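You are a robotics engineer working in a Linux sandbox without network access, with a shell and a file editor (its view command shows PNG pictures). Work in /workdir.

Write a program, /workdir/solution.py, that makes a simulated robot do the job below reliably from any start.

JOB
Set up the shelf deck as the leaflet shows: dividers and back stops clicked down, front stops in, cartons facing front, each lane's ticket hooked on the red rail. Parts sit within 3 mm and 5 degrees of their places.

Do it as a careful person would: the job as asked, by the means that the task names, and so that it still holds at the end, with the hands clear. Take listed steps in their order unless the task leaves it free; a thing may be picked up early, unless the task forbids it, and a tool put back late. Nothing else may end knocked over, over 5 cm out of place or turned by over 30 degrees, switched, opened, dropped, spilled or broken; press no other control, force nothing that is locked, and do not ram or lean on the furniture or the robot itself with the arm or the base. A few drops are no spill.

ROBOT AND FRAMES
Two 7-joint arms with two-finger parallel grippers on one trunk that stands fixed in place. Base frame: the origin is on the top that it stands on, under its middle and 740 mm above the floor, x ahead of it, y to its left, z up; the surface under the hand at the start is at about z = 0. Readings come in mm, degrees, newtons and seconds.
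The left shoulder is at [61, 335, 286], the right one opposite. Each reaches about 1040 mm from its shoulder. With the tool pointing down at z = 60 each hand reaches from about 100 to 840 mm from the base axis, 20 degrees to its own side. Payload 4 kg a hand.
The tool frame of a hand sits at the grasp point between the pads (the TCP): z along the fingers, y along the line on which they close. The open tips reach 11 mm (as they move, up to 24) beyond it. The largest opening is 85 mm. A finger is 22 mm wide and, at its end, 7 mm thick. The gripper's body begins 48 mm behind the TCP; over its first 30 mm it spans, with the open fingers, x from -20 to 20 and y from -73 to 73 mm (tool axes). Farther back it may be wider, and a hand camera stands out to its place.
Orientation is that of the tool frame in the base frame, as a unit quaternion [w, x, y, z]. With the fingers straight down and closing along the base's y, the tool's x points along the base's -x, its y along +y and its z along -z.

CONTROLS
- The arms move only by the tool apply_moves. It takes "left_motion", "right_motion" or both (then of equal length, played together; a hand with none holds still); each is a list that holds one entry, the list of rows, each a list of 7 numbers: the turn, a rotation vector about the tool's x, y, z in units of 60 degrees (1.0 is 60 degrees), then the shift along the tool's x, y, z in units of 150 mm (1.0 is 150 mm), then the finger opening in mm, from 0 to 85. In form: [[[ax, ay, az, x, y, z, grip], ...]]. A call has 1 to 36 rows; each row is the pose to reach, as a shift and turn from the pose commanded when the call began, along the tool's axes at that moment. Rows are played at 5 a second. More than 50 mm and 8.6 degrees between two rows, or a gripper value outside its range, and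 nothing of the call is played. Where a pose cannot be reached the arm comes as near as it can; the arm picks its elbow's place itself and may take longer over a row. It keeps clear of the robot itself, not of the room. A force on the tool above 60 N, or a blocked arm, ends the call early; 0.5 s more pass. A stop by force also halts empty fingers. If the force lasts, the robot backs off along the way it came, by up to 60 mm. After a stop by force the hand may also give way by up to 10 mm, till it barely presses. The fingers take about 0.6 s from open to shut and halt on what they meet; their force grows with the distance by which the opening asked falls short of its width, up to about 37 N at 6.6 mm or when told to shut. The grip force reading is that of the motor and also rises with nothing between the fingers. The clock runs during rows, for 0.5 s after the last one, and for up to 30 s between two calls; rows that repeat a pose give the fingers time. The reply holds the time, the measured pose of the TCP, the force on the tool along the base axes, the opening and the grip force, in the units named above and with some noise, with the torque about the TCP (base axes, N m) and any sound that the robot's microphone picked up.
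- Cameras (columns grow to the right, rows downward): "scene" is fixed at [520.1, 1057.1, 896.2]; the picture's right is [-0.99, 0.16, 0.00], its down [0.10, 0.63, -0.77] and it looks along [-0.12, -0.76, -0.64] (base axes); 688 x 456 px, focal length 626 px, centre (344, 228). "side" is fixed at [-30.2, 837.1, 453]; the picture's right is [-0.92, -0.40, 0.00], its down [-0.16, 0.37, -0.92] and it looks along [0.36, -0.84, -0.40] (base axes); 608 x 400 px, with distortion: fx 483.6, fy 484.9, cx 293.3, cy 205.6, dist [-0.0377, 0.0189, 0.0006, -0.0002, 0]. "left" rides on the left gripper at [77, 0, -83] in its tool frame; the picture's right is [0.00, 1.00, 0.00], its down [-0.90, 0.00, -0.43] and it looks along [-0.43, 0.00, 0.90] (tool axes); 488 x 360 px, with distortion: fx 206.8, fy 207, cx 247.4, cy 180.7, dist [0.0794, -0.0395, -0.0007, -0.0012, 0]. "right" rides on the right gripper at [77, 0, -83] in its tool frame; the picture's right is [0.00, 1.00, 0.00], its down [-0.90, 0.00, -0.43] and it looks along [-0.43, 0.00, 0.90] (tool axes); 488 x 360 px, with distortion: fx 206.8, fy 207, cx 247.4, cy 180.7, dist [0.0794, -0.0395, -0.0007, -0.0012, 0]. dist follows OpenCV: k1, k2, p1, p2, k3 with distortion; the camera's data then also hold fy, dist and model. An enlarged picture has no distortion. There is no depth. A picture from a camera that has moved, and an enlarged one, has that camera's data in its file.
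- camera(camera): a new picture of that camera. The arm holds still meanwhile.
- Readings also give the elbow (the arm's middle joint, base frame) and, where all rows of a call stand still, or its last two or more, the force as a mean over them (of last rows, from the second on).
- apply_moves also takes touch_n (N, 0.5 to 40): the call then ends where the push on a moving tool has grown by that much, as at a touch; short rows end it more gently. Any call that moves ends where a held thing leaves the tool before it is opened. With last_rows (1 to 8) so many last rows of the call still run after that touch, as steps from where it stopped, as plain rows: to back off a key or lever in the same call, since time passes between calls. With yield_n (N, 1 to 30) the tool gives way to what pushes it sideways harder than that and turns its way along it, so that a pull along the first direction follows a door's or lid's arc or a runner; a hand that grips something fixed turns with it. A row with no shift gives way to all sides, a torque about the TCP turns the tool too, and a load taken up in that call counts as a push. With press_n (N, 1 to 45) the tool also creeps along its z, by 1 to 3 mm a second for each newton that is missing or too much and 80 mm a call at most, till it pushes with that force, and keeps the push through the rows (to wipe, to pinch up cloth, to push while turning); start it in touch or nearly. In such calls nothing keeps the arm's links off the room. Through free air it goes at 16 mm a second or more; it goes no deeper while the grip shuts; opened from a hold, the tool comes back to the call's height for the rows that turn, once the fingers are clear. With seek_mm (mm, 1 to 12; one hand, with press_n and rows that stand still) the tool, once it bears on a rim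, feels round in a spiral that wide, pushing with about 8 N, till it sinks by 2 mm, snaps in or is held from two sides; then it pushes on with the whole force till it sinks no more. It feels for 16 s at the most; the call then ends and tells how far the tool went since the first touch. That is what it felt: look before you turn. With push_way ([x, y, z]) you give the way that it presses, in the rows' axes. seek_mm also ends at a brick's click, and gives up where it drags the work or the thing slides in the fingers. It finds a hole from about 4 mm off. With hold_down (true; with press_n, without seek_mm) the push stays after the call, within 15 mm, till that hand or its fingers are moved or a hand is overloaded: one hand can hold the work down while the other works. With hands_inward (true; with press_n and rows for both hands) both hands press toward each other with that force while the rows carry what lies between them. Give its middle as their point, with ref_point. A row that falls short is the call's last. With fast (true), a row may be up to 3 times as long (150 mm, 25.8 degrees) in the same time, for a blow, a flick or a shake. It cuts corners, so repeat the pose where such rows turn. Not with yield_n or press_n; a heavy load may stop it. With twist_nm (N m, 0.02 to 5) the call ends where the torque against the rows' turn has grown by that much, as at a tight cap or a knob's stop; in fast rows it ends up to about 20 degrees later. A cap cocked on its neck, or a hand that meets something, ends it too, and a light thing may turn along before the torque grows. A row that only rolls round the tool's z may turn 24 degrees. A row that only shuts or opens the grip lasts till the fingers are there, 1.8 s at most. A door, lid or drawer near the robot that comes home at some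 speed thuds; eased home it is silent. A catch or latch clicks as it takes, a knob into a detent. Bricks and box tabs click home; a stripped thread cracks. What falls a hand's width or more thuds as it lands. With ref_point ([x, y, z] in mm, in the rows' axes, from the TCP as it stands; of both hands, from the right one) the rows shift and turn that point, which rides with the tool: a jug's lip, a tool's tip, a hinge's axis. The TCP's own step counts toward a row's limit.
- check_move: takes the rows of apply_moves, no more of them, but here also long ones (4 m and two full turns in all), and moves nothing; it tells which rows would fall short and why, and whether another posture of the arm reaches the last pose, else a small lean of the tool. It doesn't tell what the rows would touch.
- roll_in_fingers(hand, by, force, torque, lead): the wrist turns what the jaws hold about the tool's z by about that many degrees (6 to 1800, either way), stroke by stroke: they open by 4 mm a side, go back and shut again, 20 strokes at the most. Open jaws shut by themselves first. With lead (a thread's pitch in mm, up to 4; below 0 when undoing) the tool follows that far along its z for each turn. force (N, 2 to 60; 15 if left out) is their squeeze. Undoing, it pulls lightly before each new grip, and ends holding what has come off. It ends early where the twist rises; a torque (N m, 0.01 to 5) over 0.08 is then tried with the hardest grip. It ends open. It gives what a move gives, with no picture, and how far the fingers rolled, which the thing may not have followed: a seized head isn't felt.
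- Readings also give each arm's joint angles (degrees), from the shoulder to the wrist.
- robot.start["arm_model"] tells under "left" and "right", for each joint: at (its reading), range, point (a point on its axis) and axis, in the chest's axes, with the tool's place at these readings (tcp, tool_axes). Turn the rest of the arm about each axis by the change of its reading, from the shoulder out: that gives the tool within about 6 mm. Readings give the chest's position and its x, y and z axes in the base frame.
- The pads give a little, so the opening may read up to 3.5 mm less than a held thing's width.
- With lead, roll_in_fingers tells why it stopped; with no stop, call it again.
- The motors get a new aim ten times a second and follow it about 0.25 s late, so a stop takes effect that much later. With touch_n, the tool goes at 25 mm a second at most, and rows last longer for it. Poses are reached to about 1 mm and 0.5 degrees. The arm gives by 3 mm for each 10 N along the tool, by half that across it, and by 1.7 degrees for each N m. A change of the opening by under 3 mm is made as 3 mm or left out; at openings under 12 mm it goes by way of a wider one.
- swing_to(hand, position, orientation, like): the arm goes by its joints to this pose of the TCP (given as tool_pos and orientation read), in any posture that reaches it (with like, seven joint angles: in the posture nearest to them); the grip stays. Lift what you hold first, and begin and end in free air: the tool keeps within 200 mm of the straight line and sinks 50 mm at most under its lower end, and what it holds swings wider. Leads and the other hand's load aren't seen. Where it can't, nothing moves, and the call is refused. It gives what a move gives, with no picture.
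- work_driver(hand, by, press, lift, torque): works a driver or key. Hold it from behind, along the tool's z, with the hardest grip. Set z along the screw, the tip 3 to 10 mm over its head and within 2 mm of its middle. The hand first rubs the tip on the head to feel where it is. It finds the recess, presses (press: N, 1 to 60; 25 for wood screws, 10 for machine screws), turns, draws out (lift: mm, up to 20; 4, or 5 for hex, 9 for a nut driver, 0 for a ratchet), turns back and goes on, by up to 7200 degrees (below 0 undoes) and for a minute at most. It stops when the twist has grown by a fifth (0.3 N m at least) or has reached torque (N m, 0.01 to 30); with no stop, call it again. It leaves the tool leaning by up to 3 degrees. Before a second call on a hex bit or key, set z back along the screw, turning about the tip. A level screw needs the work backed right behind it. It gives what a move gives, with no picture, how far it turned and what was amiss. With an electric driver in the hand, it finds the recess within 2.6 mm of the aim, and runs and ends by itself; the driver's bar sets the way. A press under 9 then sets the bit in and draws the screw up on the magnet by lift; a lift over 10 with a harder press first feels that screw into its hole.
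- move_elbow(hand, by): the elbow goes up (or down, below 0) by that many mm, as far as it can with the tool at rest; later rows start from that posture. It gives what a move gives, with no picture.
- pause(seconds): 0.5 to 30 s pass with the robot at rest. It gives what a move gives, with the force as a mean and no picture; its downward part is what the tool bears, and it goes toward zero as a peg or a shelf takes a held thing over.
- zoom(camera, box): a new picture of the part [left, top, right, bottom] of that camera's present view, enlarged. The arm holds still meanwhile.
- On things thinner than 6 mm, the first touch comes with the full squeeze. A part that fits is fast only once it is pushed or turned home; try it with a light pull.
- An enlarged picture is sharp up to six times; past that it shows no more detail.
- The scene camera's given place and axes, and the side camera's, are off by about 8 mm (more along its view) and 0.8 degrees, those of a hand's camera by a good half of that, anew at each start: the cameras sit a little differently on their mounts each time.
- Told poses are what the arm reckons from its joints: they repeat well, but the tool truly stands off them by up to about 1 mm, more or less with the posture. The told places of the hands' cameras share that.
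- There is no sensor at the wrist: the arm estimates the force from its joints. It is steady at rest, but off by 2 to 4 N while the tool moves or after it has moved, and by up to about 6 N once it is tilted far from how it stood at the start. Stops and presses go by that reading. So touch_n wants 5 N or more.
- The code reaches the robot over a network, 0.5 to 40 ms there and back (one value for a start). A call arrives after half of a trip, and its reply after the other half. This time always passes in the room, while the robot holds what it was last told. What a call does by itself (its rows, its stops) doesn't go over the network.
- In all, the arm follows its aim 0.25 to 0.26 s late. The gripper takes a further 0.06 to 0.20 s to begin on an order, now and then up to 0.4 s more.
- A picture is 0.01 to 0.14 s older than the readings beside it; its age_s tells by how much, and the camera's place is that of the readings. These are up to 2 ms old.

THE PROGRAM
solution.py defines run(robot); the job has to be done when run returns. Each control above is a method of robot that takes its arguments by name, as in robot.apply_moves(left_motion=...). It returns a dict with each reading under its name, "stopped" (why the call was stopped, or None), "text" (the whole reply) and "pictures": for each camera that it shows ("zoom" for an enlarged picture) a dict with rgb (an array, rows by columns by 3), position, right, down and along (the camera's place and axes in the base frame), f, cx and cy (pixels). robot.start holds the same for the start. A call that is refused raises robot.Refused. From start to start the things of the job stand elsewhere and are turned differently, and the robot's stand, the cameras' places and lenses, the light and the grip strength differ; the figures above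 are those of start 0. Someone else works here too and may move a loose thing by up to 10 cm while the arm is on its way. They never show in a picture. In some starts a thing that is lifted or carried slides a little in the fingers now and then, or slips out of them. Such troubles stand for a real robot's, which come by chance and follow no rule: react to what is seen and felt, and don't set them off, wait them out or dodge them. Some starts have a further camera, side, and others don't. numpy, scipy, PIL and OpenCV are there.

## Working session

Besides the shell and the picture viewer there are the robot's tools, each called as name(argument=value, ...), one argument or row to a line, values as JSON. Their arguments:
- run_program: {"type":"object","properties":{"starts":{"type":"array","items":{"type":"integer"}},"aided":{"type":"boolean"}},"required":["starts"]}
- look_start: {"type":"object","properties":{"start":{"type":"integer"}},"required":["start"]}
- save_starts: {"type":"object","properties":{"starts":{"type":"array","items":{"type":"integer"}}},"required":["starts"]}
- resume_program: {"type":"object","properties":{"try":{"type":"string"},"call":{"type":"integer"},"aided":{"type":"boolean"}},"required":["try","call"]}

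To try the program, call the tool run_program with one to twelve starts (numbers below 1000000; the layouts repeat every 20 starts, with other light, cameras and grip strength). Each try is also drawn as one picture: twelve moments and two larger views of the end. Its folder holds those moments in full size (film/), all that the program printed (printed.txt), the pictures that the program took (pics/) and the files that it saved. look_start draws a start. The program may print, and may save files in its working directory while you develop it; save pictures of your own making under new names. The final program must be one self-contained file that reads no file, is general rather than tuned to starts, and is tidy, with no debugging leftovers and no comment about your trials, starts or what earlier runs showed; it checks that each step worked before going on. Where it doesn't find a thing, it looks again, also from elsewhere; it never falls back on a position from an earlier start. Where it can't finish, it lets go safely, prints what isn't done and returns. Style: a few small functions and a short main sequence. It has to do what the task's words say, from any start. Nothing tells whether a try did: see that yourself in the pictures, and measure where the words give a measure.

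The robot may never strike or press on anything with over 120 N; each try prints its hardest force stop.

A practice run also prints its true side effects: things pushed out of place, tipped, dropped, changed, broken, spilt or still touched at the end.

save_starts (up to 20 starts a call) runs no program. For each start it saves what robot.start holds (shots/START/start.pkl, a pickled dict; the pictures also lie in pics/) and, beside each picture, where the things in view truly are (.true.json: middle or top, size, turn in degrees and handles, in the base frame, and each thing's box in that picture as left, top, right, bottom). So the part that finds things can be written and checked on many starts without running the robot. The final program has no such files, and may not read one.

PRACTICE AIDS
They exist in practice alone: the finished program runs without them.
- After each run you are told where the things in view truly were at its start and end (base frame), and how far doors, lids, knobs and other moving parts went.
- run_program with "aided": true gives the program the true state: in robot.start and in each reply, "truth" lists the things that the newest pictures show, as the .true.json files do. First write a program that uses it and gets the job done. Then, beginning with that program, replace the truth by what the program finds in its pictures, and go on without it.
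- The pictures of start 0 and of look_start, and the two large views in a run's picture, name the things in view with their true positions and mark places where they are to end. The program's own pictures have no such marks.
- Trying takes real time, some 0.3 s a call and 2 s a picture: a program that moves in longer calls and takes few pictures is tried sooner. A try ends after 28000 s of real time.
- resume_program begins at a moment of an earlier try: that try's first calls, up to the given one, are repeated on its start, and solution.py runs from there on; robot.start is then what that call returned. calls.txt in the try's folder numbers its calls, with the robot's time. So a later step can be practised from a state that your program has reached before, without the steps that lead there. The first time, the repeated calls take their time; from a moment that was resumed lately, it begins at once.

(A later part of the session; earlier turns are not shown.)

```bash
cd /workdir; ls dev dev/src; wc -l dev/src/*; cat dev/build.sh; cat dev/src/10_geometry* dev/src/20_shapes*
```

```text
dev:
_resume.py
build.sh
data.py
dbg.py
deck0.pkl
drops.py
ev.py
ex1.py
ex2.py
ex3.py
ex4.py
ex5.py
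ex6.py
fitdev.py
lib0.py
lint.py
m1.py
m2.py
m3.py
m4.py
mont.py
notes.py
probe1.py
resume.py
se.py
src
src_ctx4
st.py
sub.py
sum.py
t1.py
t10.py
t11.py
t12.py
t13.py
t14.py
t15.py
t16.py
t17.py
t18.py
t19.py
t2.py
t20.py
t21.py
t22.py
t23.py
t24.py
t25.py
t26.py
t27.py
t3.py
t4.py
t5.py
t6.py
t7.py
t8.py
t9.py
tools.py

dev/src:
10_geometry.py
20_shapes.py
25_kinds.py
30_vision.py
35_search.py
40_arm.py
45_scene.py
50_survey.py
60_plan.py
70_handle.py
90_main.py
  164 dev/src/10_geometry.py
   59 dev/src/20_shapes.py
   91 dev/src/25_kinds.py
  195 dev/src/30_vision.py
  147 dev/src/35_search.py
  169 dev/src/40_arm.py
  107 dev/src/45_scene.py
  223 dev/src/50_survey.py
  115 dev/src/60_plan.py
  207 dev/src/70_handle.py
   88 dev/src/90_main.py
 1565 total
#!/bin/sh
# build.sh [final] [extra.py ...]: concatenates the program's parts into solution.py; "final" drops the lines marked #DEV
cd /workdir
python3 - "$@" <<'PY'
import glob, sys
args = sys.argv[1:]
final = args[:1] == ["final"]
files = sorted(glob.glob("dev/src/*.py")) + ([] if final else ["dev/notes.py"]) + args[final:]
text = "\n\n\n".join(open(f).read().strip("\n") for f in files) + "\n"
if final:
    text = "".join(line for line in text.splitlines(True) if "#DEV" not in line)
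compile(text, "solution.py", "exec")
open("solution.py", "w").write(text)
print(len(text.splitlines()), "lines")
PY
import collections
import contextlib
import copy
import dataclasses
import functools
import itertools

import cv2
import numpy as np
from scipy import ndimage
from scipy.spatial import ConvexHull
from scipy.spatial.transform import Rotation


# ---------------------------------------------------------------- geometry (mm, degrees)

def pose(x=0.0, y=0.0, z=0.0, yaw=0.0, pitch=0.0, roll=0.0):
    T = np.eye(4)
    T[:3, :3] = Rotation.from_euler("xyz", [roll, pitch, yaw], degrees=True).as_matrix()
    T[:3, 3] = x, y, z
    return T


def twist(v):
    """The pose of a shift v[:3] and a rotation vector v[3:]."""
    T = np.eye(4)
    T[:3, :3] = Rotation.from_rotvec(np.radians(v[3:6])).as_matrix()
    T[:3, 3] = v[:3]
    return T


def untwist(T):
    return np.r_[T[:3, 3], np.degrees(Rotation.from_matrix(T[:3, :3]).as_rotvec())]


def inverse(T):
    return np.linalg.inv(T)


def apply(T, points):
    return np.asarray(points, float) @ T[:3, :3].T + T[:3, 3]


def heading(T):
    return np.degrees(np.arctan2(T[1, 0], T[0, 0]))


def offset(A, B):
    """Distance and angle between two poses."""
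    v = untwist(inverse(A) @ B)
    return np.linalg.norm(v[:3]), np.linalg.norm(v[3:])


def raised(T, by):
    return pose(z=by) @ T


def box(x0, x1, y0, y1, z0, z1):
    return np.array([[x, y, z] for x in (x0, x1) for y in (y0, y1) for z in (z0, z1)], float)


def plate(half_outline, axis, a, b):
    """A plate from a to b along an axis, its outline mirrored about the upright middle line."""
    return np.array([np.insert([s * u, z], axis, t) for u, z in half_outline for s in (-1, 1) for t in (a, b)], float)


def drum(radius, z0, z1):
    return np.array([[radius * np.cos(a), radius * np.sin(a), z] for a in np.arange(8) * np.pi / 4 for z in (z0, z1)])


def hole(x, y, z, half_x, half_y):
    return np.array([[x + a * half_x, y + b * half_y, z] for a, b in ((-1, -1), (1, -1), (1, 1), (-1, 1))], float)


class Shape:
    """Convex solids and the rims of holes, with points sampled along their edges."""

    def __init__(self, solids, rims=(), step=3.0, bevel=0.0):
        self.planes = []
        self.corners = np.vstack(solids)
        self.half = np.ptp(self.corners, axis=0) / 2
        self.middle = self.corners.min(0) + self.half
        edges = []
        for corners in solids:
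            hull = ConvexHull(corners)
            normals = hull.equations[:, :3]
            self.planes.append(np.unique(hull.equations.round(5), axis=0))
            for i, k in np.ndindex(hull.neighbors.shape):
                j = hull.neighbors[i, k]
                if j > i and normals[i] @ normals[j] < 0.999:
                    edges.append((*corners[np.delete(hull.simplices[i], k)], normals[i], normals[j]))
        for rim in rims:
            normal = np.cross(rim[1] - rim[0], rim[2] - rim[1])
            normal /= np.linalg.norm(normal)
            edges += [(a, b, normal, normal) for a, b in zip(rim, np.roll(rim, -1, axis=0))]
        samples = []
        for a, b, n1, n2 in edges:
            length = np.linalg.norm(b - a)
            count = int(np.clip(length / step, 1, 30))
            samples += [(a + (b - a) * (k + 0.5) / count, (b - a) / length, n1, n2) for k in range(count)]
        samples = np.array(samples)
        open_air = self.distance(samples[:, 0] + 0.3 * (samples[:, 2] + samples[:, 3])) > 0
        self.sharp, self.tangents, self.n1, self.n2 = samples[open_air].transpose(1, 0, 2)
        self.frame = np.vstack([self.corners, self.sharp])
        self.points = self.sharp - bevel * (self.n1 + self.n2)

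    def distance(self, points):
        """A lower bound of each point's distance to the solids, negative inside them."""
        return np.min([(points @ p[:, :3].T + p[:, 3]).max(axis=-1) for p in self.planes], axis=0)

    def nearest(self, points, limit):
        """The least distance of some points to the solids, if under a limit."""
        near = (np.abs(points - self.middle) < self.half + limit).all(1)
        return min(limit, self.distance(points[near]).min()) if near.any() else limit

    def hides(self, points, eye, margin=-0.05):
        """Which points have a solid between themselves and the eye."""
        rays = eye - points
        hidden = np.zeros(len(points), bool)
        for p in self.planes:
            slope = rays @ p[:, :3].T
            t = (margin - points @ p[:, :3].T - p[:, 3]) / np.where(np.abs(slope) < 1e-9, 1e-9, slope)
            enter = np.where(slope < 0, t, 0).max(axis=1).clip(0)
            leave = np.where(slope < 0, 1, t).min(axis=1).clip(None, 1)
            hidden |= leave > enter
        return hidden

    def probes(self):
        """Points inside the shape, beginning near its middle, and points a little way outside it."""
        random = np.random.default_rng(0)
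        points = random.uniform(self.corners.min(0) - 14, self.corners.max(0) + 14, (60000, 3))
        distance = self.distance(points)
        inside, outside = points[distance < -0.5][:60], points[(distance > 7) & (distance < 14)][:60]
        return inside[np.linalg.norm(inside - inside.mean(0), axis=1).argsort()], outside

    def seen_from(self, eye):
        rays = eye - self.points
        rays /= np.linalg.norm(rays, axis=1, keepdims=True)
        facing = np.maximum((rays * self.n1).sum(1), (rays * self.n2).sum(1)) > 0.05
        return facing & ~self.hides(self.sharp, eye)


def gap_between(shape, T, bodies, limit):
    """The least distance, if under a limit, from a shape at a pose to bodies, each a shape and its pose."""
    for other, U in bodies:
        M = inverse(U) @ T
        if np.linalg.norm(apply(M, shape.middle) - other.middle) < np.linalg.norm(shape.half) + np.linalg.norm(other.half) + limit:
            limit = shape.nearest(apply(inverse(M), other.frame), other.nearest(apply(M, shape.frame), max(limit, 0)))
            if limit <= 0:
                return 0.0
    return limit


def resting_poses(shape):
    """The ways in which a shape can lie on a top."""
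    hull, areas = ConvexHull(shape.corners), {}
    for corners, plane in zip(shape.corners[hull.simplices], hull.equations.round(3)):
        areas[tuple(plane)] = areas.get(tuple(plane), 0) + np.linalg.norm(np.cross(*(corners[1:] - corners[0]))) / 2
    rests = []
    for plane in (plane for plane, area in areas.items() if area > 0.04 * hull.area):
        rests.append(pose(z=-plane[3]))
        rests[-1][:3, :3] = Rotation.align_vectors([[0, 0, -1]], [plane[:3]])[0].as_matrix()
    return rests

# ---------------------------------------------------------------- the things of the job
# Every part's frame has x toward the shelf's back, y to the left and z up from its underside.

DECK_TOP = 34.0
LANES = (64.0, 0.0, -64.0)
DIVIDER_LINES = (96.0, 32.0, -32.0, -96.0)

DECK = Shape(
    [box(-83.2, 86.8, -112, 112, 0, DECK_TOP), box(-85.9, -83.2, -112, 112, 0, DECK_TOP + 12)]
    + [box(x - 3.8, x + 3.8, y - 2.8, y + 2.8, DECK_TOP, DECK_TOP + 7.6) for x in (-69, 69) for y in DIVIDER_LINES]
    + [box(24.4, 39.6, y - 3.6, y + 3.6, DECK_TOP, DECK_TOP + 7.6) for y in LANES],
    [hole(-62.1, y, DECK_TOP, 1.9, 22.5) for y in LANES])
DIVIDER = Shape(
    [plate([(77, 1), (77, 43), (72.5, 53.3), (62, 58)], 1, -1.5, 1.5)]
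    + [box(x - 8, x + 8, -7, 7, 0, 9) for x in (-69, 69)], step=2.0)
BACK_STOP = Shape(
    [plate([(14, 0), (21, 16), (21, 68), (15, 74)], 0, -20, -16), box(-16, 22, -14, 14, 0, 9)],
    [hole(0, 0, 9, 8.6, 4.65), hole(0, 0, 0, 8.6, 4.65)[::-1]], step=2.0)
FRONT_STOP = Shape([plate([(22, 0), (22, 42), (18, 46)], 0, -1.5, 1.5)], step=1.5)
CARTON = Shape([box(-17, 17, -28, 28, 0, 100)], bevel=0.33)
TICKET = Shape([box(-4.5, -2.2, -24, 24, 0, 22), box(-4.5, 4.3, -24, 24, 22, 38), box(2, 4.3, -24, 24, 11, 22)], step=2.0)
SLOT_RACK = Shape([box(-22, 22, -115, 115, 0, 16)], [hole(0, y, 16, 1.9, 23) for y in (-78, 0, 78)], step=5.0)
HOOK_RACK = Shape([box(-20, 20, -115, 115, 0, 12), box(-1, 1, -115, 115, 12, 42)], step=5.0)
LEAFLET_FACE = pose(pitch=30.2)
LEAFLET = Shape([apply(LEAFLET_FACE, box(0, 2, -213, 213, 0, 305))],
                [apply(LEAFLET_FACE @ pose(pitch=-90), hole(141, 0, 0, *half)) for half in ((133, 68), (44.3, 203))], step=10.0)

COLUMN = Shape([drum(54, 0, 220), drum(78, 220, 380)], step=20.0)
TRUNK = Shape([drum(50, 0, 120)], step=20.0)

# Mean and spread of each colour, as View.tints gives it.
COLOURS = {"pink": [(0.1, 0.3, -0.22), (0.5, 0.13, 0.08)], "green": [(0.0, 0.08, 0.29), (0.5, 0.11, 0.1)],
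           "blue": [(0.0, -0.45, 0.01), (0.5, 0.16, 0.07)], "grey": [(0.05, 0.1, 0.01), (0.4, 0.032, 0.035)],
           "black": [(-0.85, 0.09, 0.0), (0.38, 0.09, 0.06)], "wood": [(0.0, 0.68, 0.06), (0.5, 0.17, 0.08)]}


def tip_reach(gap):
    """How far the finger tips stand beyond the TCP."""
    return np.sqrt(57.5 ** 2 - (gap / 2 - 5.5) ** 2) - 33.3


@functools.lru_cache(maxsize=None)
def hand_shape(gap, whole=True):
    """The gripper in the tool frame; the whole hand also has its camera and the wrist."""
    y, tip = gap / 2, tip_reach(gap)
    elbow = np.interp(gap, [0, 50, 85], [57, 62, 63]), np.interp(gap, [0, 85], [-65, -90])

    def link(half_x, outline):
        return [np.array([[x, s * u, z] for u, z in outline for x in (-half_x, half_x)]) for s in (-1, 1)]

    return Shape(
        link(11, [(y, tip), (y + 7, tip), (y + 8, tip - 38), (y, tip - 38)])
        + link(8, [(y + 7, tip - 14), (y + 15, tip - 36), (y + 32, tip - 49), (y + 2, tip - 50)])
        + link(19.5, [(y + 2, tip - 44), (y + 8, tip - 39), (y + 14, tip - 44), (19, -78), (7, -78)])
        + link(14, [(y + 22, tip - 46), (y + 31, tip - 48), (elbow[0] + 7, elbow[1]), (elbow[0] + 5, elbow[1] - 8), (30, -90)])
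        + [box(-20, 20, -30, 30, -78, -48), box(-23, 23, -38, 38, -100, -78), drum(42, -150, -100)]
        + whole * [drum(48, -330, -150), box(60, 101, -16, 16, -117, -81), box(-62, 75, -21, 21, -124, -83),
                   box(20, 83, -47, 47, -170, -139)], step=7.0)
```

```bash
cd /workdir; cat dev/src/25_kinds* dev/src/40_arm*
```

```text
class Grasp:
    """The tool's pose in a part's frame, the width between the pads and how poor a hold it is."""

    def __init__(self, T, width, cost=0.0):
        self.pose, self.width, self.cost = T, width, cost

    def opening(self, slack):
        return max(13, round(self.width + slack))


def pinches(axis, width, point, over, cost=0.0):
    """Grasps from all round that close along one of a part's axes, with the tips so far over a point."""
    y, u, v = np.roll(np.eye(3), -axis, axis=0)
    grasps = []
    for angle, flip in itertools.product(np.radians(range(0, 360, 10)), (1, -1)):
        z = np.cos(angle) * u + np.sin(angle) * v
        T = pose(*(point + (over - tip_reach(width)) * z))
        T[:3, :3] = np.c_[np.cross(flip * y, z), flip * y, z]
        grasps.append(Grasp(T, width, cost))
    return grasps


def printed(x, ys, zs, marked):
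    """A face of a part as points, its normal, and which of the points lie on a white label."""
    y, z = (a.ravel() for a in np.meshgrid(np.linspace(*ys, 24), np.linspace(*zs, 24)))
    return np.c_[np.full(y.size, x), y, z], np.array([np.sign(x), 0, 0]), marked(y, z)


@dataclasses.dataclass(eq=False)
class Kind:
    name: str
    shape: Shape
    grasps: list = ()
    hover: tuple = ()           # how far behind and over its place it is lined up
    gate: tuple = ()            # the same for a point on its way down
    clicks: bool = False
    soft: bool = False
    prints: list = ()           # faces that tell its front from its back
    flips: list = ()            # half turns after which its outline looks the same
    two_sided: bool = False


HALF_TURN = pose(yaw=180)
DECKS, LEAFLETS = Kind("deck", DECK), Kind("leaflet", LEAFLET)
SLOT_RACKS, HOOK_RACKS = Kind("rack of the front stops", SLOT_RACK), Kind("rack of the tickets", HOOK_RACK)
DIVIDERS = Kind(
    "divider", DIVIDER, hover=(0, 28), gate=(0, 12), clicks=True, two_sided=True,
    grasps=pinches(1, 3, (0, 0, 47), 12) + pinches(1, 3, (-25, 0, 47), 12, 4) + pinches(1, 3, (25, 0, 47), 12, 4)
    + pinches(2, 9, (-69, 0, 4.5), -2.7, 4) + pinches(2, 9, (69, 0, 4.5), -2.7, 4)
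    + pinches(2, 57, (-30, 0, 29.5), 1, 8) + pinches(2, 57, (30, 0, 29.5), 1, 8))
BACK_STOPS = Kind(
    "back stop", BACK_STOP, hover=(0, 64), gate=(0, 12), clicks=True,
    grasps=pinches(0, 4, (-18, 0, 63), 11) + pinches(1, 42, (-18, 0, 60), 6, 6)
    + pinches(1, 28, (10, 0, 4.5), 12, 3) + pinches(2, 9, (14, 0, 4.5), 10, 2))
FRONT_STOPS = Kind(
    "front stop", FRONT_STOP, hover=(0, 72), gate=(0, 17), two_sided=True,
    grasps=pinches(0, 3, (0, 0, 37), 9) + pinches(1, 44, (0, 0, 34), 6, 3) + pinches(1, 44, (0, 0, 14), 1.2, 6))
CARTONS = Kind(
    "carton", CARTON, hover=(-3, 106), gate=(1.4, 24), soft=True,
    grasps=pinches(0, 34, (0, 0, 90), 8) + pinches(1, 56, (0, 0, 90), 8) + pinches(0, 34, (0, 0, 90), 2, 2)
    + pinches(1, 56, (0, 0, 90), 2, 2) + pinches(0, 34, (0, 0, 40), 8, 4) + pinches(1, 56, (0, 0, 40), 8, 4),
    prints=[printed(-17, (-24, 24), (16, 64), lambda y, z: np.hypot(y, z - 44) < 12.5),
            printed(17, (-24, 24), (6, 64), lambda y, z: (abs(y) < 17) & (abs(z - 23) < 17))],
    flips=[pose(), HALF_TURN, pose(z=100, roll=180), pose(z=100, roll=180) @ HALF_TURN])
TICKETS = Kind(
    "ticket", TICKET, hover=(-8, 40), gate=(0.4, 16),
    grasps=pinches(1, 48, (-9, 0, 33), 5) + pinches(0, 8.8, (0, 0, 31), 5, 2) + pinches(1, 48, (0, 0, 10), 1, 6),
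    prints=[printed(-4.5, (-23, 23), (1, 37), lambda y, z: (abs(y) < 20) & (abs(z - 19) < 12))],
    flips=[pose(), HALF_TURN])
RACKS = {FRONT_STOPS: SLOT_RACKS, TICKETS: HOOK_RACKS}


@dataclasses.dataclass(eq=False)
class Thing:
    kind: Kind
    colour: str
    pose: np.ndarray
    seat: np.ndarray = None     # its place in the deck's frame, once it sits there
    proof: np.ndarray = None    # how well each of its flips agrees with the print seen so far

    @property
    def shape(self):
        return self.kind.shape

    @property
    def corners(self):
        return apply(self.pose, self.shape.corners)

    @property
    def middle(self):
        return apply(self.pose, self.shape.middle)
# ---------------------------------------------------------------- arms

DOWN = pose(pitch=180)
UPPER_ARM, FOREARM, WRIST = 421.0, 314.0, 310.0
ELBOW_UP = [0, 0, 0, 105, 0, 75, 0]


class Failed(Exception):
    """A step did not work."""


class Blocked(Failed):
    """No grasp does for a part as things stand."""


class Missing(Failed):
    """A thing is not where it was thought to be."""

    def __init__(self, thing):
        super().__init__(f"a {thing.kind.name} is not where it was")
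        self.thing = thing


def lean_and_turn(T):
    """A tool's lean from straight down, as a rotation vector, and its turn about its own axis."""
    axis = np.array([T[1, 2], -T[0, 2], 0])
    lean = np.degrees(np.arctan2(np.linalg.norm(axis), -T[2, 2])) * axis / (np.linalg.norm(axis) + 1e-12)
    return lean, heading(twist(np.r_[0, 0, 0, -lean]) @ T @ DOWN)


class Arm:
    def __init__(self, robot, name):
        self.robot, self.name, self.side = robot, name, 1 if name == "left" else -1
        self.other = self.load = self.grasp = None
        self.mishaps = []           # tool poses at which something went wrong
        self.shift = np.eye(4)      # from the pose that the arm tells to the one that it has
        self.read(robot.start)
        self.shoulder = np.add(robot.start["chest position"], robot.start["arm_model"][name]["point"][1])
        self.rest = pose(300, 700 * self.side, 350, 180 + 45 * self.side) @ DOWN
        self.grip, self.mount, self.lens = 85.0, np.eye(4), robot.start["pictures"][name]
        self.eye = inverse(self.tool) @ camera_pose(self.lens)

    def read(self, reply):
        told = pose(*reply[self.name + "_tool_pos"])
        told[:3, :3] = Rotation.from_quat(np.roll(reply[self.name + "_orientation"], -1)).as_matrix()
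        self.gap, self.squeeze = reply[self.name + "_finger_gap"], reply[self.name + "_gripper_force"]
        self.joints, self.elbow, self.force = reply[self.name + "_joint angles"], reply[self.name + "_elbow"], reply[self.name + "_ft_force"]  #DEV
        self.locate(self.shift @ told)
        return reply

    def locate(self, tool):
        self.tool = tool
        if self.load:
            self.load.pose = tool @ inverse(self.grasp.pose)

    def correct(self, error):
        self.shift = error @ self.shift
        self.locate(error @ self.tool)

    def bodies(self, T=None):
        """The hand, and what it holds, with the tool at a pose."""
        T = self.tool if T is None else T
        hand = [(hand_shape(round(max(self.gap, self.grip))), T)]
        return hand + [(self.load.shape, T @ inverse(self.grasp.pose))] if self.load else hand

    def strain(self, T):
        """How awkward a pose is for this arm with its elbow up; endless where it is out of reach."""
        reach = T[:3, 3] - WRIST * T[:3, 2] - self.shoulder
        distance = np.linalg.norm(reach)
        bend, roll = self.wrist(T)
        if not (255 < distance < 715 and 12 < bend < 112 and abs(roll) < 165):
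            return np.inf
        excess = [abs(roll) - 80, bend - 90, 30 - bend, 300 - distance, distance - 620, -self.side * T[1, 3] - 50]
        return (np.maximum(excess, 0) ** 2 / np.array([40, 15, 12, 30, 60, 150]) ** 2).sum()

    def wrist(self, T):
        """The wrist's bend, and its roll from the middle of its range, with the elbow up."""
        reach = T[:3, 3] - WRIST * T[:3, 2] - self.shoulder
        distance = np.linalg.norm(reach)
        out = reach / distance
        up = np.array([0, 0, 1]) - out * out[2]
        cosine = min(max((distance ** 2 + FOREARM ** 2 - UPPER_ARM ** 2) / (2 * distance * FOREARM), -1), 1)
        x, y, z = (cosine * out - np.sqrt(1 - cosine ** 2) * up / np.linalg.norm(up)) @ T[:3, :3]
        return np.degrees([np.arctan2(np.hypot(x, y), z), np.arctan2(y, x)])

    def line(self, A, B, step=40.0):
        """Poses from A to B. The tool turns the way round that keeps the wrist off its stop."""
        (lean0, turn0), (lean1, turn1) = lean_and_turn(A), lean_and_turn(B)
        options = []
        for turn in (turn1 - turn0) % 360 - np.array([0, 360]):
            shift, angle = B[:3, 3] - A[:3, 3], abs(turn) + np.linalg.norm(lean1 - lean0)
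            count = int(max(np.linalg.norm(shift) / step, angle / 7.5)) + 1
            poses = [twist(np.r_[A[:3, 3] + t * shift, lean0 + t * (lean1 - lean0)]) @ pose(yaw=turn0 + t * turn) @ DOWN
                     for t in np.arange(count + 1) / count]
            if abs(turn) < 20:
                return poses[1:]
            rolls = np.unwrap([self.wrist(T)[1] for T in poses], period=360)
            options.append((abs(rolls[-1]) > 180, abs(turn), poses[1:]))
        return min(options, key=lambda option: option[:2])[2]

    def motion(self, poses):
        scale = np.array([150, 150, 150, 60, 60, 60])
        rows = [[*np.roll(untwist(inverse(self.tool) @ T) / scale, 3).tolist(), float(self.grip)] for T in poses]
        return {self.name + "_motion": [rows]}

    def can_follow(self, poses):
        some = poses[::-len(poses) // 30][::-1]
        return self.name + " hand would fall short" not in self.robot.check_move(**self.motion(some))

    def holds(self):
        return self.squeeze > 3 and self.gap > 1.5

    def play(self, poses, **options):
        """Move through poses, in as many calls as they need. Returns the last reply."""
        for k in range(0, len(poses), 35):
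            rows = poses[k:k + 35]
            reply = self.read(self.robot.apply_moves(**self.motion(rows + rows[-1:]), **options))
            if self.load and not self.holds():
                fallen, self.load = self.load, None
                note("  SLIPPED", self.tool, self.gap, self.squeeze)  #DEV
                raise Missing(fallen)
            if options and reply["stopped"]:
                break
            if reply["stopped"] or offset(self.tool, rows[-1])[0] > 25:
                note("  HELD", reply["text"][:400])  #DEV
                raise Failed(f"the {self.name} arm was held up")
        return reply

    def move(self, target, step=40.0, **options):
        return self.play(self.line(self.tool, target, step), **options)

    def fingers(self, opening):
        self.grip = opening
        self.play([self.tool] * 2)

    def press(self, force, **options):
        """Push straight down with a force, and tell whether something clicked."""
        reply = self.play([self.tool] * 2, press_n=force, push_way=(-self.tool[2, :3]).tolist(), **options)
        return any(sound in str(reply.get("heard")) for sound in ("snap", "click"))

    def swing_to_rest(self):
        """Go to the pose of rest by the joints, which brings the elbow up."""
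        if self.tool[2, 3] < self.rest[2, 3] - 20:
            self.move(raised(self.tool, self.rest[2, 3] - self.tool[2, 3]))
        turn = np.roll(Rotation.from_matrix(self.rest[:3, :3]).as_quat(), 1)
        self.read(self.robot.swing_to(hand=self.name, position=self.rest[:3, 3].tolist(), orientation=turn.tolist(), like=ELBOW_UP))

    def viewpoint(self, point, azimuth, tilt, distance):
        """The tool's pose for a look at a point, tilted from straight down toward an azimuth."""
        return pose(*point, yaw=azimuth) @ pose(pitch=-tilt) @ pose(yaw=90, roll=180) @ pose(z=-distance) @ inverse(self.eye)

    def faces(self, point):
        x, y, z = apply(inverse(self.tool @ self.eye), point)
        return np.hypot(x, y) < 1.2 * z

    def look(self, points=None, margin=0.0):
        """A whole picture, or one enlarged to some points with a margin in mm."""
        if points is None:
            return View(self.robot.camera(camera=self.name)["pictures"][self.name], self)
        lens, size = self.lens, np.array(self.lens["rgb"].shape[1::-1])
        q = apply(inverse(self.tool @ self.eye @ self.mount), points)
        q[:, 2] = np.maximum(q[:, 2], np.maximum(np.hypot(q[:, 0], q[:, 1]) / 1.5, 20))
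        K = np.array([[lens["f"], 0, lens["cx"]], [0, lens.get("fy", lens["f"]), lens["cy"]], [0, 0, 1]])
        uv = cv2.projectPoints(q, np.zeros(3), np.zeros(3), K, np.array(lens.get("dist", [0.0] * 5)))[0].reshape(-1, 2)
        low, high = uv.min(0).clip(0, size), uv.max(0).clip(0, size)
        half = size / 2 * np.clip(((high - low + 2 * margin * lens["f"] / q[:, 2].mean()) / size).max(), 1 / 6, 1)
        middle = np.clip((low + high) / 2, half, size - half)
        reply = self.robot.zoom(camera=self.name, box=[int(v) for v in (*(middle - half), *(middle + half))])
        return View(reply["pictures"]["zoom"], self)
```

```bash
cd /workdir; cat dev/src/30_vision* dev/src/35_search*
```

```text
# ---------------------------------------------------------------- pictures

def camera_pose(picture):
    T = pose(*picture["position"])
    T[:3, :3] = Rotation.from_matrix(np.c_[picture["right"], picture["down"], picture["along"]]).as_matrix()
    return T


class View:
    """A picture without distortion, and the camera that took it."""

    def __init__(self, picture, arm):
        self.f, self.centre = picture["f"], np.array([picture["cx"], picture["cy"]]) - 0.5
        self.rgb = np.ascontiguousarray(picture["rgb"])
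        self.valid = np.ones(self.rgb.shape[:2], np.uint8)
        if "dist" in picture:
            K = np.array([[self.f, 0, self.centre[0]], [0, self.f, self.centre[1]], [0, 0, 1]])
            lens = K.copy()
            lens[1, 1] = picture["fy"]
            maps = cv2.initUndistortRectifyMap(lens, np.array(picture["dist"]), None, K, self.rgb.shape[1::-1], cv2.CV_32FC1)
            self.rgb = cv2.remap(self.rgb, *maps, cv2.INTER_CUBIC, borderMode=cv2.BORDER_REPLICATE)
            self.valid = cv2.remap(self.valid, *maps, cv2.INTER_NEAREST)
        self.valid = cv2.erode(self.valid, np.ones((7, 7)), borderValue=0)
        self.log = cv2.GaussianBlur(np.log(self.rgb.astype(np.float32) + 15), (0, 0), 0.8)
        self.arm, self.told, self.edge_maps = arm, arm.shift @ camera_pose(picture), {}
        self.hands = [(hand_shape(round(a.gap), whole=a is not arm), a.tool) for a in (arm, arm.other)]

    @property
    def camera(self):
        return self.told @ self.arm.mount

    def project(self, points, camera=None):
        q = apply(inverse(self.camera if camera is None else camera), points)
        return self.f * q[..., :2] / np.maximum(q[..., 2:], 1.0) + self.centre

    def scale(self, point):
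        """Pixels per mm at a point."""
        return self.f / max(apply(inverse(self.camera), point)[2], 20.0)

    def lookup(self, image, points):
        """The values of a map of this picture at some points; the border's for those beyond it."""
        u, v = np.rint(self.project(points)).astype(int).T
        return image[v.clip(0, image.shape[0] - 1), u.clip(0, image.shape[1] - 1)]

    def shows(self, points, others=()):
        """Which points lie in the picture and are hidden neither by the hands nor by other things."""
        ok = self.lookup(self.valid, points) > 0
        for shape, T, margin in [(*hand, 0.5) for hand in self.hands] + [(*other, -0.05) for other in others]:
            back = inverse(T)
            ok &= ~shape.hides(apply(back, points), apply(back, self.camera[:3, 3]), margin)
        return ok

    def free(self):
        """The pixels that the hands leave free."""
        u, v = np.meshgrid(*(np.arange(2, n, 4) for n in self.valid.shape[::-1]))
        rays = np.c_[(np.c_[u.ravel(), v.ravel()] - self.centre) / self.f, np.ones(u.size)]
        free = self.shows(apply(self.camera, 500 * rays)).reshape(u.shape).astype(np.float32)
        return cv2.resize(cv2.erode(free, np.ones((3, 3))), self.valid.shape[::-1])

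    def tints(self):
        """Brightness, red against blue and green against both, each measured from the table's."""
        tints = self.log @ np.float32([[1 / 3, 1, -0.5], [1 / 3, 0, 1], [1 / 3, -1, -0.5]])
        spots = spread_over(np.arange(100, 650, 15), np.arange(-500, 560, 15), [0])[:, :3, 3]
        table = self.lookup(tints, spots[self.shows(spots)])
        return tints - np.float32([np.percentile(table[:, 0], 35), *np.median(table[:, 1:], axis=0)])

    def contours(self):
        """For each pixel, how clearly an edge passes through it, and the angle of that edge's normal."""
        gx, gy = (cv2.Sobel(self.log, cv2.CV_32F, *order, scale=1 / 8) for order in ((1, 0), (0, 1)))
        xx, yy, xy = (cv2.blur((a * b).mean(2), (3, 3)) for a, b in ((gx, gx), (gy, gy), (gx, gy)))
        return np.clip((np.hypot(xx - yy, 2 * xy) ** 0.5 - 0.008) / 0.03, 0, 1), 0.5 * np.arctan2(2 * xy, xx - yy)

    def without(self, bodies):
        """A copy whose contours leave out the hands and the edges of some bodies."""
        mask = np.zeros(self.valid.shape, np.uint8)
        for shape, T in bodies:
            use = shape.seen_from(apply(inverse(T), self.camera[:3, 3]))
            ends = np.stack([self.project(apply(T, (shape.points + k * shape.tangents)[use])) for k in (-4, 4)], 1)
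            cv2.polylines(mask, ends.clip(-999, 1999).round().astype(np.int32), False, 1, round(3 + 2 * self.scale(T[:3, 3])))
        view = copy.copy(self)
        view.contours, view.edge_maps = (self.contours[0] * (1 - mask) * self.free, self.contours[1]), {}
        return view

    def likeness(self, colour):
        mean, spread = np.float32(COLOURS[colour])
        return np.exp(-0.125 * (((self.tints - mean) / spread) ** 2).sum(2) ** 2)


class Edges:
    """For the visible edge points of a shape at a pose, the edges found beside them in a view."""

    def __init__(self, shape, T, view, reach, others=()):
        points = apply(T, shape.points)
        use = shape.seen_from(apply(inverse(T), view.camera[:3, 3])) & view.shows(points, others)
        self.view, self.count, self.scale = view, use.sum(), view.scale(points.mean(0))
        self.points, self.normals, self.found = np.zeros((0, 3)), np.zeros((0, 2)), np.zeros((0, 2))
        if not self.count:
            return
        uv = view.project(points[use])
        along = view.project(apply(T, shape.points + 0.01 * shape.tangents)[use]) - uv
        along /= np.linalg.norm(along, axis=1, keepdims=True) + 1e-12
        across = along[:, ::-1] * [-1, 1]
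        radius = max(2.0, reach * self.scale)
        s = np.arange(-int(2 * radius) - 2, int(2 * radius) + 3) / 2
        lines = [(uv[:, None] + e * along[:, None] + s[:, None] * across[:, None]).astype(np.float32) for e in (-1.5, 0, 1.5)]
        profile = np.mean([cv2.remap(view.log, xy, None, cv2.INTER_LINEAR, borderMode=cv2.BORDER_REPLICATE) for xy in lines], 0)
        g = 2 * np.sqrt((np.gradient(profile, axis=1) ** 2).mean(2))
        peak = (g[:, 1:-1] >= g[:, :-2]) & (g[:, 1:-1] >= g[:, 2:]) & (g[:, 1:-1] > 0.012)
        merit = peak * np.sqrt(g[:, 1:-1]) * np.exp(-(s[1:-1] / radius) ** 2)
        i, k = np.arange(len(uv)), merit.argmax(1) + 1
        before, at, after = g[i, k - 1], g[i, k], g[i, k + 1]
        shift = s[k] + 0.25 * (before - after) / np.minimum(before - 2 * at + after, -1e-9)
        hit = merit.max(1) > 0
        self.points, self.normals, self.found = shape.points[use][hit], across[hit], (uv + shift[:, None] * across)[hit]

    def errors(self, T, camera=None):
        """How far, in mm, the shape's edges at pose T miss the found ones."""
        uv = self.view.project(apply(T, self.points), camera)
        return ((uv - self.found) * self.normals).sum(1) / self.scale


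def solve(errors, x, sigma, spread):
    """Robust least squares, from x on, for small corrections whose expected sizes are sigma (0: fixed).

    Neighbouring edge points err alike, so that each counts for a fraction of a measurement."""
    sigma, x = np.array(sigma, float), x.copy()
    free = np.flatnonzero(sigma)
    for _ in range(4):
        e = errors(x)
        J = np.array([errors(x + 0.01 * np.eye(len(x))[k]) - e for k in free]).T / 0.01
        w = 1 / (1 + (e / spread) ** 2) / max(spread, 0.3) ** 2 / 12
        prior = np.diag(sigma[free] ** -2.0)
        x[free] -= np.linalg.solve(J.T * w @ J + prior, J.T * w @ e + prior @ x[free])
    return x


def fit(shape, T, views, sigma, reach=3.0, others=(), pivot=None):
    """Pull a shape onto the edges in the views. Its pose may change along and about the pivot's axes.

    Returns the pose and the share of its visible edge points that have an edge on them."""
    pivot = T if pivot is None else pivot
    start = inverse(pivot) @ T
    x = np.zeros(6)
    for r in [reach * 0.7 ** k for k in range(12) if reach * 0.7 ** k > 0.7] + [0.7, 0.7]:
        edges = [Edges(shape, T, view, r, others) for view in views]
        if sum(len(e.points) for e in edges) < 8:
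            return T, 0.0
        spread = max(r / 4, 0.4 / max(e.scale for e in edges))
        x = solve(lambda v: np.concatenate([e.errors(pivot @ twist(v) @ start) for e in edges]), x, sigma, spread)
        T = pivot @ twist(x) @ start
    hits = sum((np.abs(e.errors(T)) < max(0.5, 1.0 / e.scale)).sum() for e in edges)
    return T, hits / sum(e.count for e in edges)


def edge_maps(view, tolerance):
    """For eight directions, how clearly an edge of that direction passes within tolerance pixels."""
    strength, angle = view.contours
    disc = cv2.getStructuringElement(cv2.MORPH_ELLIPSE, (2 * int(tolerance / 2) + 1,) * 2)
    maps = [cv2.dilate(strength * np.square(np.square(np.square(np.sin(angle - k * np.pi / 8)))), disc) for k in range(8)]
    return np.dstack([cv2.GaussianBlur(m, (0, 0), max(tolerance / 3, 0.5)) for m in maps]).astype(np.float16)


def edge_scores(shape, poses, view, tolerance, count=100):
    """How well the edges in a view bear out each of many poses of a shape, from 0 to 1."""
    pixels = round(tolerance * view.scale(poses[:, :3, 3].mean(0)))
    if pixels not in view.edge_maps:
        view.edge_maps[pixels] = edge_maps(view, pixels)
    maps = view.edge_maps[pixels]
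    pick = np.linspace(0, len(shape.points) - 1, count).astype(int)
    points, tangents, n1, n2 = (a[pick].astype(np.float32) for a in (shape.points, shape.tangents, shape.n1, shape.n2))
    h, w = view.valid.shape
    scores = []
    for M in np.array_split((inverse(view.camera) @ poses).astype(np.float32), len(poses) // 4000 + 1):
        turn = M[:, :3, :3].transpose(0, 2, 1)
        q, d = points @ turn + M[:, None, :3, 3], tangents @ turn
        facing = np.minimum((n1 @ turn * q).sum(2), (n2 @ turn * q).sum(2)) < 0
        xy = q[..., :2] / np.maximum(q[..., 2:], 1)
        along = d[..., :2] - xy * d[..., 2:]
        k = np.rint(np.arctan2(along[..., 1], along[..., 0]) * 8 / np.pi).astype(int) % 8
        u, v = np.rint(view.f * xy + view.centre).astype(int).transpose(2, 0, 1)
        inside = (u >= 0) & (u < w) & (v >= 0) & (v < h)
        value = np.where(inside, maps[v * inside, u * inside, k], 0.15)
        scores.append((value * facing).sum(1) / np.maximum(facing.sum(1), 1))
    return np.concatenate(scores)


def spread_over(xs, ys, yaws, rest=np.eye(4)):
    """All poses with these places and turns on the top, for one way of resting on it."""
    poses = np.repeat(np.array([pose(yaw=a) @ rest for a in yaws])[None], len(xs) * len(ys), axis=0)
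    poses[:, :, :2, 3] += np.stack(np.meshgrid(xs, ys), -1).reshape(-1, 1, 2)
    return poses.reshape(-1, 4, 4)
ON_TOP = (5, 5, 0, 0, 0, 5)


def carve(views, images, low, size, step):
    """For a grid of points, the sum of one map from each view at the pixels that show them."""
    volume = np.zeros((size[2], size[1], size[0]), np.float32)
    for view, image in zip(views, images):
        K = np.array([[view.f, 0, view.centre[0]], [0, view.f, view.centre[1]], [0, 0, 1]])
        P = K @ (inverse(view.camera) @ pose(*low))[:3] * [step, step, step, 1]
        for k, layer in enumerate(volume):
            layer += cv2.warpPerspective(image, np.c_[P[:, :2], P[:, 3] + k * P[:, 2]], tuple(size[:2]), flags=cv2.WARP_INVERSE_MAP | 1)
    return volume.T


def colour_volume(views, colour, *grid):
    """For a grid of points, the share of the views that show a colour there."""
    seen = carve(views, [view.free for view in views], *grid)
    return carve(views, [view.likeness(colour) * view.free for view in views], *grid) / np.maximum(seen, 2.5)


def colour_guesses(shape, colour, views, area, rests, known, step=4.0):
    """The poses at which a shape fills a patch of a colour best. Rests are its ways of lying on the top."""
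    inside, outside = shape.probes
    rim = np.ceil(np.linalg.norm(outside - inside[0], axis=1).max() / step).astype(int) + 1
    low = np.array([area[0], area[2], 0]) - step * np.array([rim, rim, 0])
    top = max(apply(rest, outside)[:, 2].max() for rest in rests)
    size = np.array([area[1] - area[0] + 2 * rim * step, area[3] - area[2] + 2 * rim * step, top + 2 * step]) / step
    volume = colour_volume(views, colour, low, size.astype(int), step)
    poses, scores = [], []
    for rest in rests:
        layer = round(apply(rest, inside[0])[2] / step)
        cells = np.argwhere(volume[rim:-rim, rim:-rim, layer] > 0.4) + rim
        cells = np.c_[cells, np.full(len(cells), layer)]
        for other, T in known:
            cells = cells[other.distance(apply(inverse(T), low + step * cells)) > 0]
        for yaw in range(0, 360, 4) if len(cells) else ():
            T = pose(yaw=yaw) @ rest
            T[:2, 3] -= apply(T, inside[0])[:2]
            shares = []
            for probes in (inside, outside):
                x, y, z = np.rint(apply(T, probes) / step).astype(int).T
                shares.append(volume[cells[:, :1] + x[z >= 0], cells[:, 1:2] + y[z >= 0], z[z >= 0]].mean(1))
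            score = shares[0] - 0.7 * shares[1]
            for k in score.argsort()[-150:]:
                poses.append(T + np.outer([*(low + step * cells[k])[:2], 0, 0], [0, 0, 0, 1]))
                scores.append(score[k])
    return np.reshape(poses, (-1, 4, 4)), np.array(scores)


def best_views(shape, T, views, count):
    points = apply(T, shape.probes[0])
    return sorted(views, key=lambda view: -view.lookup(view.free, points).mean() ** 2 / np.linalg.norm(view.camera[:3, 3] - points[0]))[:count]


def edge_guesses(shape, views, area, rests, yaws, step):
    """Poses all over an area, with how well the edges in the views bear them out."""
    poses = np.vstack([spread_over(np.arange(*area[:2], step), np.arange(*area[2:], step), yaws, rest) for rest in rests])
    return poses, np.mean([edge_scores(shape, poses, view, step) for view in views], axis=0)


def candidates(shape, poses, scores, views, count, known=(), sigma=ON_TOP, reach=4):
    """Of many guesses, the one that fits best at each of the likeliest places, with its merit; the best come first."""
    middles, scores, found = poses[:, :3] @ [*shape.middle, 1], scores.copy(), []
    while len(found) < count and len(scores) and scores.max() > 0.15:
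        distances = np.linalg.norm(middles - middles[scores.argmax()], axis=1)
        near = np.flatnonzero(distances < 22)
        near = near[scores[near].argsort()[-1500:]]
        close = best_views(shape, poses[near[-1]], views, 5)
        edges = np.mean([edge_scores(shape, poses[near], view, reach) for view in close[:4]], axis=0)
        k = near[(scores[near] * edges ** 2).argmax()]
        T, quality = fit(shape, poses[k], close, sigma, reach, known, pose(*middles[k]))
        found.append((quality * np.sqrt(max(scores[k], 0)), T))
        scores[distances < 16] = 0
    return sorted(found, key=lambda f: -f[0])


def edges_in_space(views, known, low, size, step):
    """Grid cells off the known bodies in which the views' edges meet, with the edges' direction and weight there."""
    cells = np.argwhere(carve(views, [view.contours[0] for view in views], low, size, step) > 1.5)
    points, planes = low + step * cells, np.zeros((len(cells), 3, 3))
    for view in views:
        strength, angle = (view.lookup(image, points) for image in view.contours)
        q, across = apply(inverse(view.camera), points), np.c_[np.cos(angle), np.sin(angle)]
        normals = np.c_[across, -(across * q[:, :2]).sum(1) / q[:, 2]] @ view.camera[:3, :3].T
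        planes += np.sqrt(strength)[:, None, None] * normals[:, :, None] * normals[:, None] / (normals ** 2).sum(1)[:, None, None]
    values, vectors = np.linalg.eigh(planes)
    weights = np.clip(values.sum(1) - 2, 0, None) ** 2 * np.exp(-values[:, 0] / 0.008)
    use = np.flatnonzero(weights > 0.1)
    for shape, T in known:
        use = use[shape.distance(apply(inverse(T), points[use])) > 1.5]
    return cells[use], vectors[use, :, 0], weights[use]


def tumbled_guesses(shape, views, known, point, radius, step, count=80000):
    """Poses of any tilt near a point that lay one of a shape's edges along an edge in space; the likeliest of them."""
    low, size = np.array([point[0] - radius, point[1] - radius, 1]), (np.array([2 * radius, 2 * radius, 180]) / step).astype(int)
    cells, directions, weights = edges_in_space(views, known, low, size, step)
    if not len(cells):
        return np.zeros((0, 4, 4))
    volume = np.zeros(size + 2, np.float32)
    volume[tuple(cells.T + 1)] = np.minimum(weights, 3)
    volume = ndimage.gaussian_filter(ndimage.maximum_filter(volume, 2), 1)
    random = np.random.default_rng(0)
    k, j = random.choice(len(cells), count, p=weights / weights.sum()), random.choice(len(shape.points), count)

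    def frames(x):
        y = np.cross(x, random.normal(size=x.shape))
        y /= np.linalg.norm(y, axis=1, keepdims=True)
        return np.stack([x, y, np.cross(x, y)], 1)

    poses = np.tile(np.eye(4), (count, 1, 1))
    poses[:, :3, :3] = frames(directions[k] * random.choice([-1, 1], (count, 1))).transpose(0, 2, 1) @ frames(shape.tangents[j])
    poses[:, :3, 3] = low + step * cells[k] - np.einsum("nij,nj->ni", poses[:, :3, :3], shape.points[j])
    poses = poses[(poses[:, 2, :3] @ shape.corners.T).min(1) + poses[:, 2, 3] > -6]
    outline = random.choice(shape.points, 60) @ poses[:, :3, :3].transpose(0, 2, 1) + poses[:, None, :3, 3]
    scores = volume[tuple(np.rint((outline - low) / step + 1).astype(int).clip(0, size + 1).T)].mean(0)
    return poses[scores.argsort()[-3000:]]


def sharpen(shape, poses, views, count):
    """Shake many guesses into line with the edges in the views, and return some of the best that differ."""
    random, middle = np.random.default_rng(0), pose(*shape.middle)
    for tolerance in (5, 4, 3, 2, 2):
        scores = np.mean([edge_scores(shape, poses, view, tolerance, 60) for view in views], axis=0)
        outlines, best = shape.points[::len(shape.points) // 12] @ poses[:, :3, :3].transpose(0, 2, 1) + poses[:, None, :3, 3], []
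        while len(best) < 2 * count * tolerance and scores.max() > 0:
            best.append(poses[scores.argmax()])
            scores[np.linalg.norm(outlines - outlines[scores.argmax()], axis=2).mean(1) < 6] = 0
        shakes = random.normal(0, 0.4 * tolerance, (80, 6)) * np.repeat([1, 60 / np.linalg.norm(shape.half)], 3)
        shakes = np.array([middle @ twist(v) @ inverse(middle) for v in shakes] + [np.eye(4)])
        poses = (np.reshape(best, (-1, 1, 4, 4)) @ shakes).reshape(-1, 4, 4)
    return best[:count]


def print_match(faces, T, views, others):
    """How well the colourless labels on a thing's faces show in the views: below 0 where they should and don't."""
    total = 0.0
    for (points, normal, marked), view in itertools.product(faces, views):
        points = apply(T, points)
        ray = view.camera[:3, 3] - points.mean(0)
        facing = T[:3, :3] @ normal @ ray / np.linalg.norm(ray)
        seen = view.shows(points, others) if facing > 0.2 else np.zeros(len(points), bool)
        if min((seen & marked).sum(), (seen & ~marked).sum()) > 30:
            tint = view.lookup(view.log, points[seen])
            pale = tint.min(1) - tint.max(1)
            total += facing * seen.mean() * (np.nan_to_num(np.corrcoef(pale, marked[seen])[0, 1]) - 0.3)
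    return total
```

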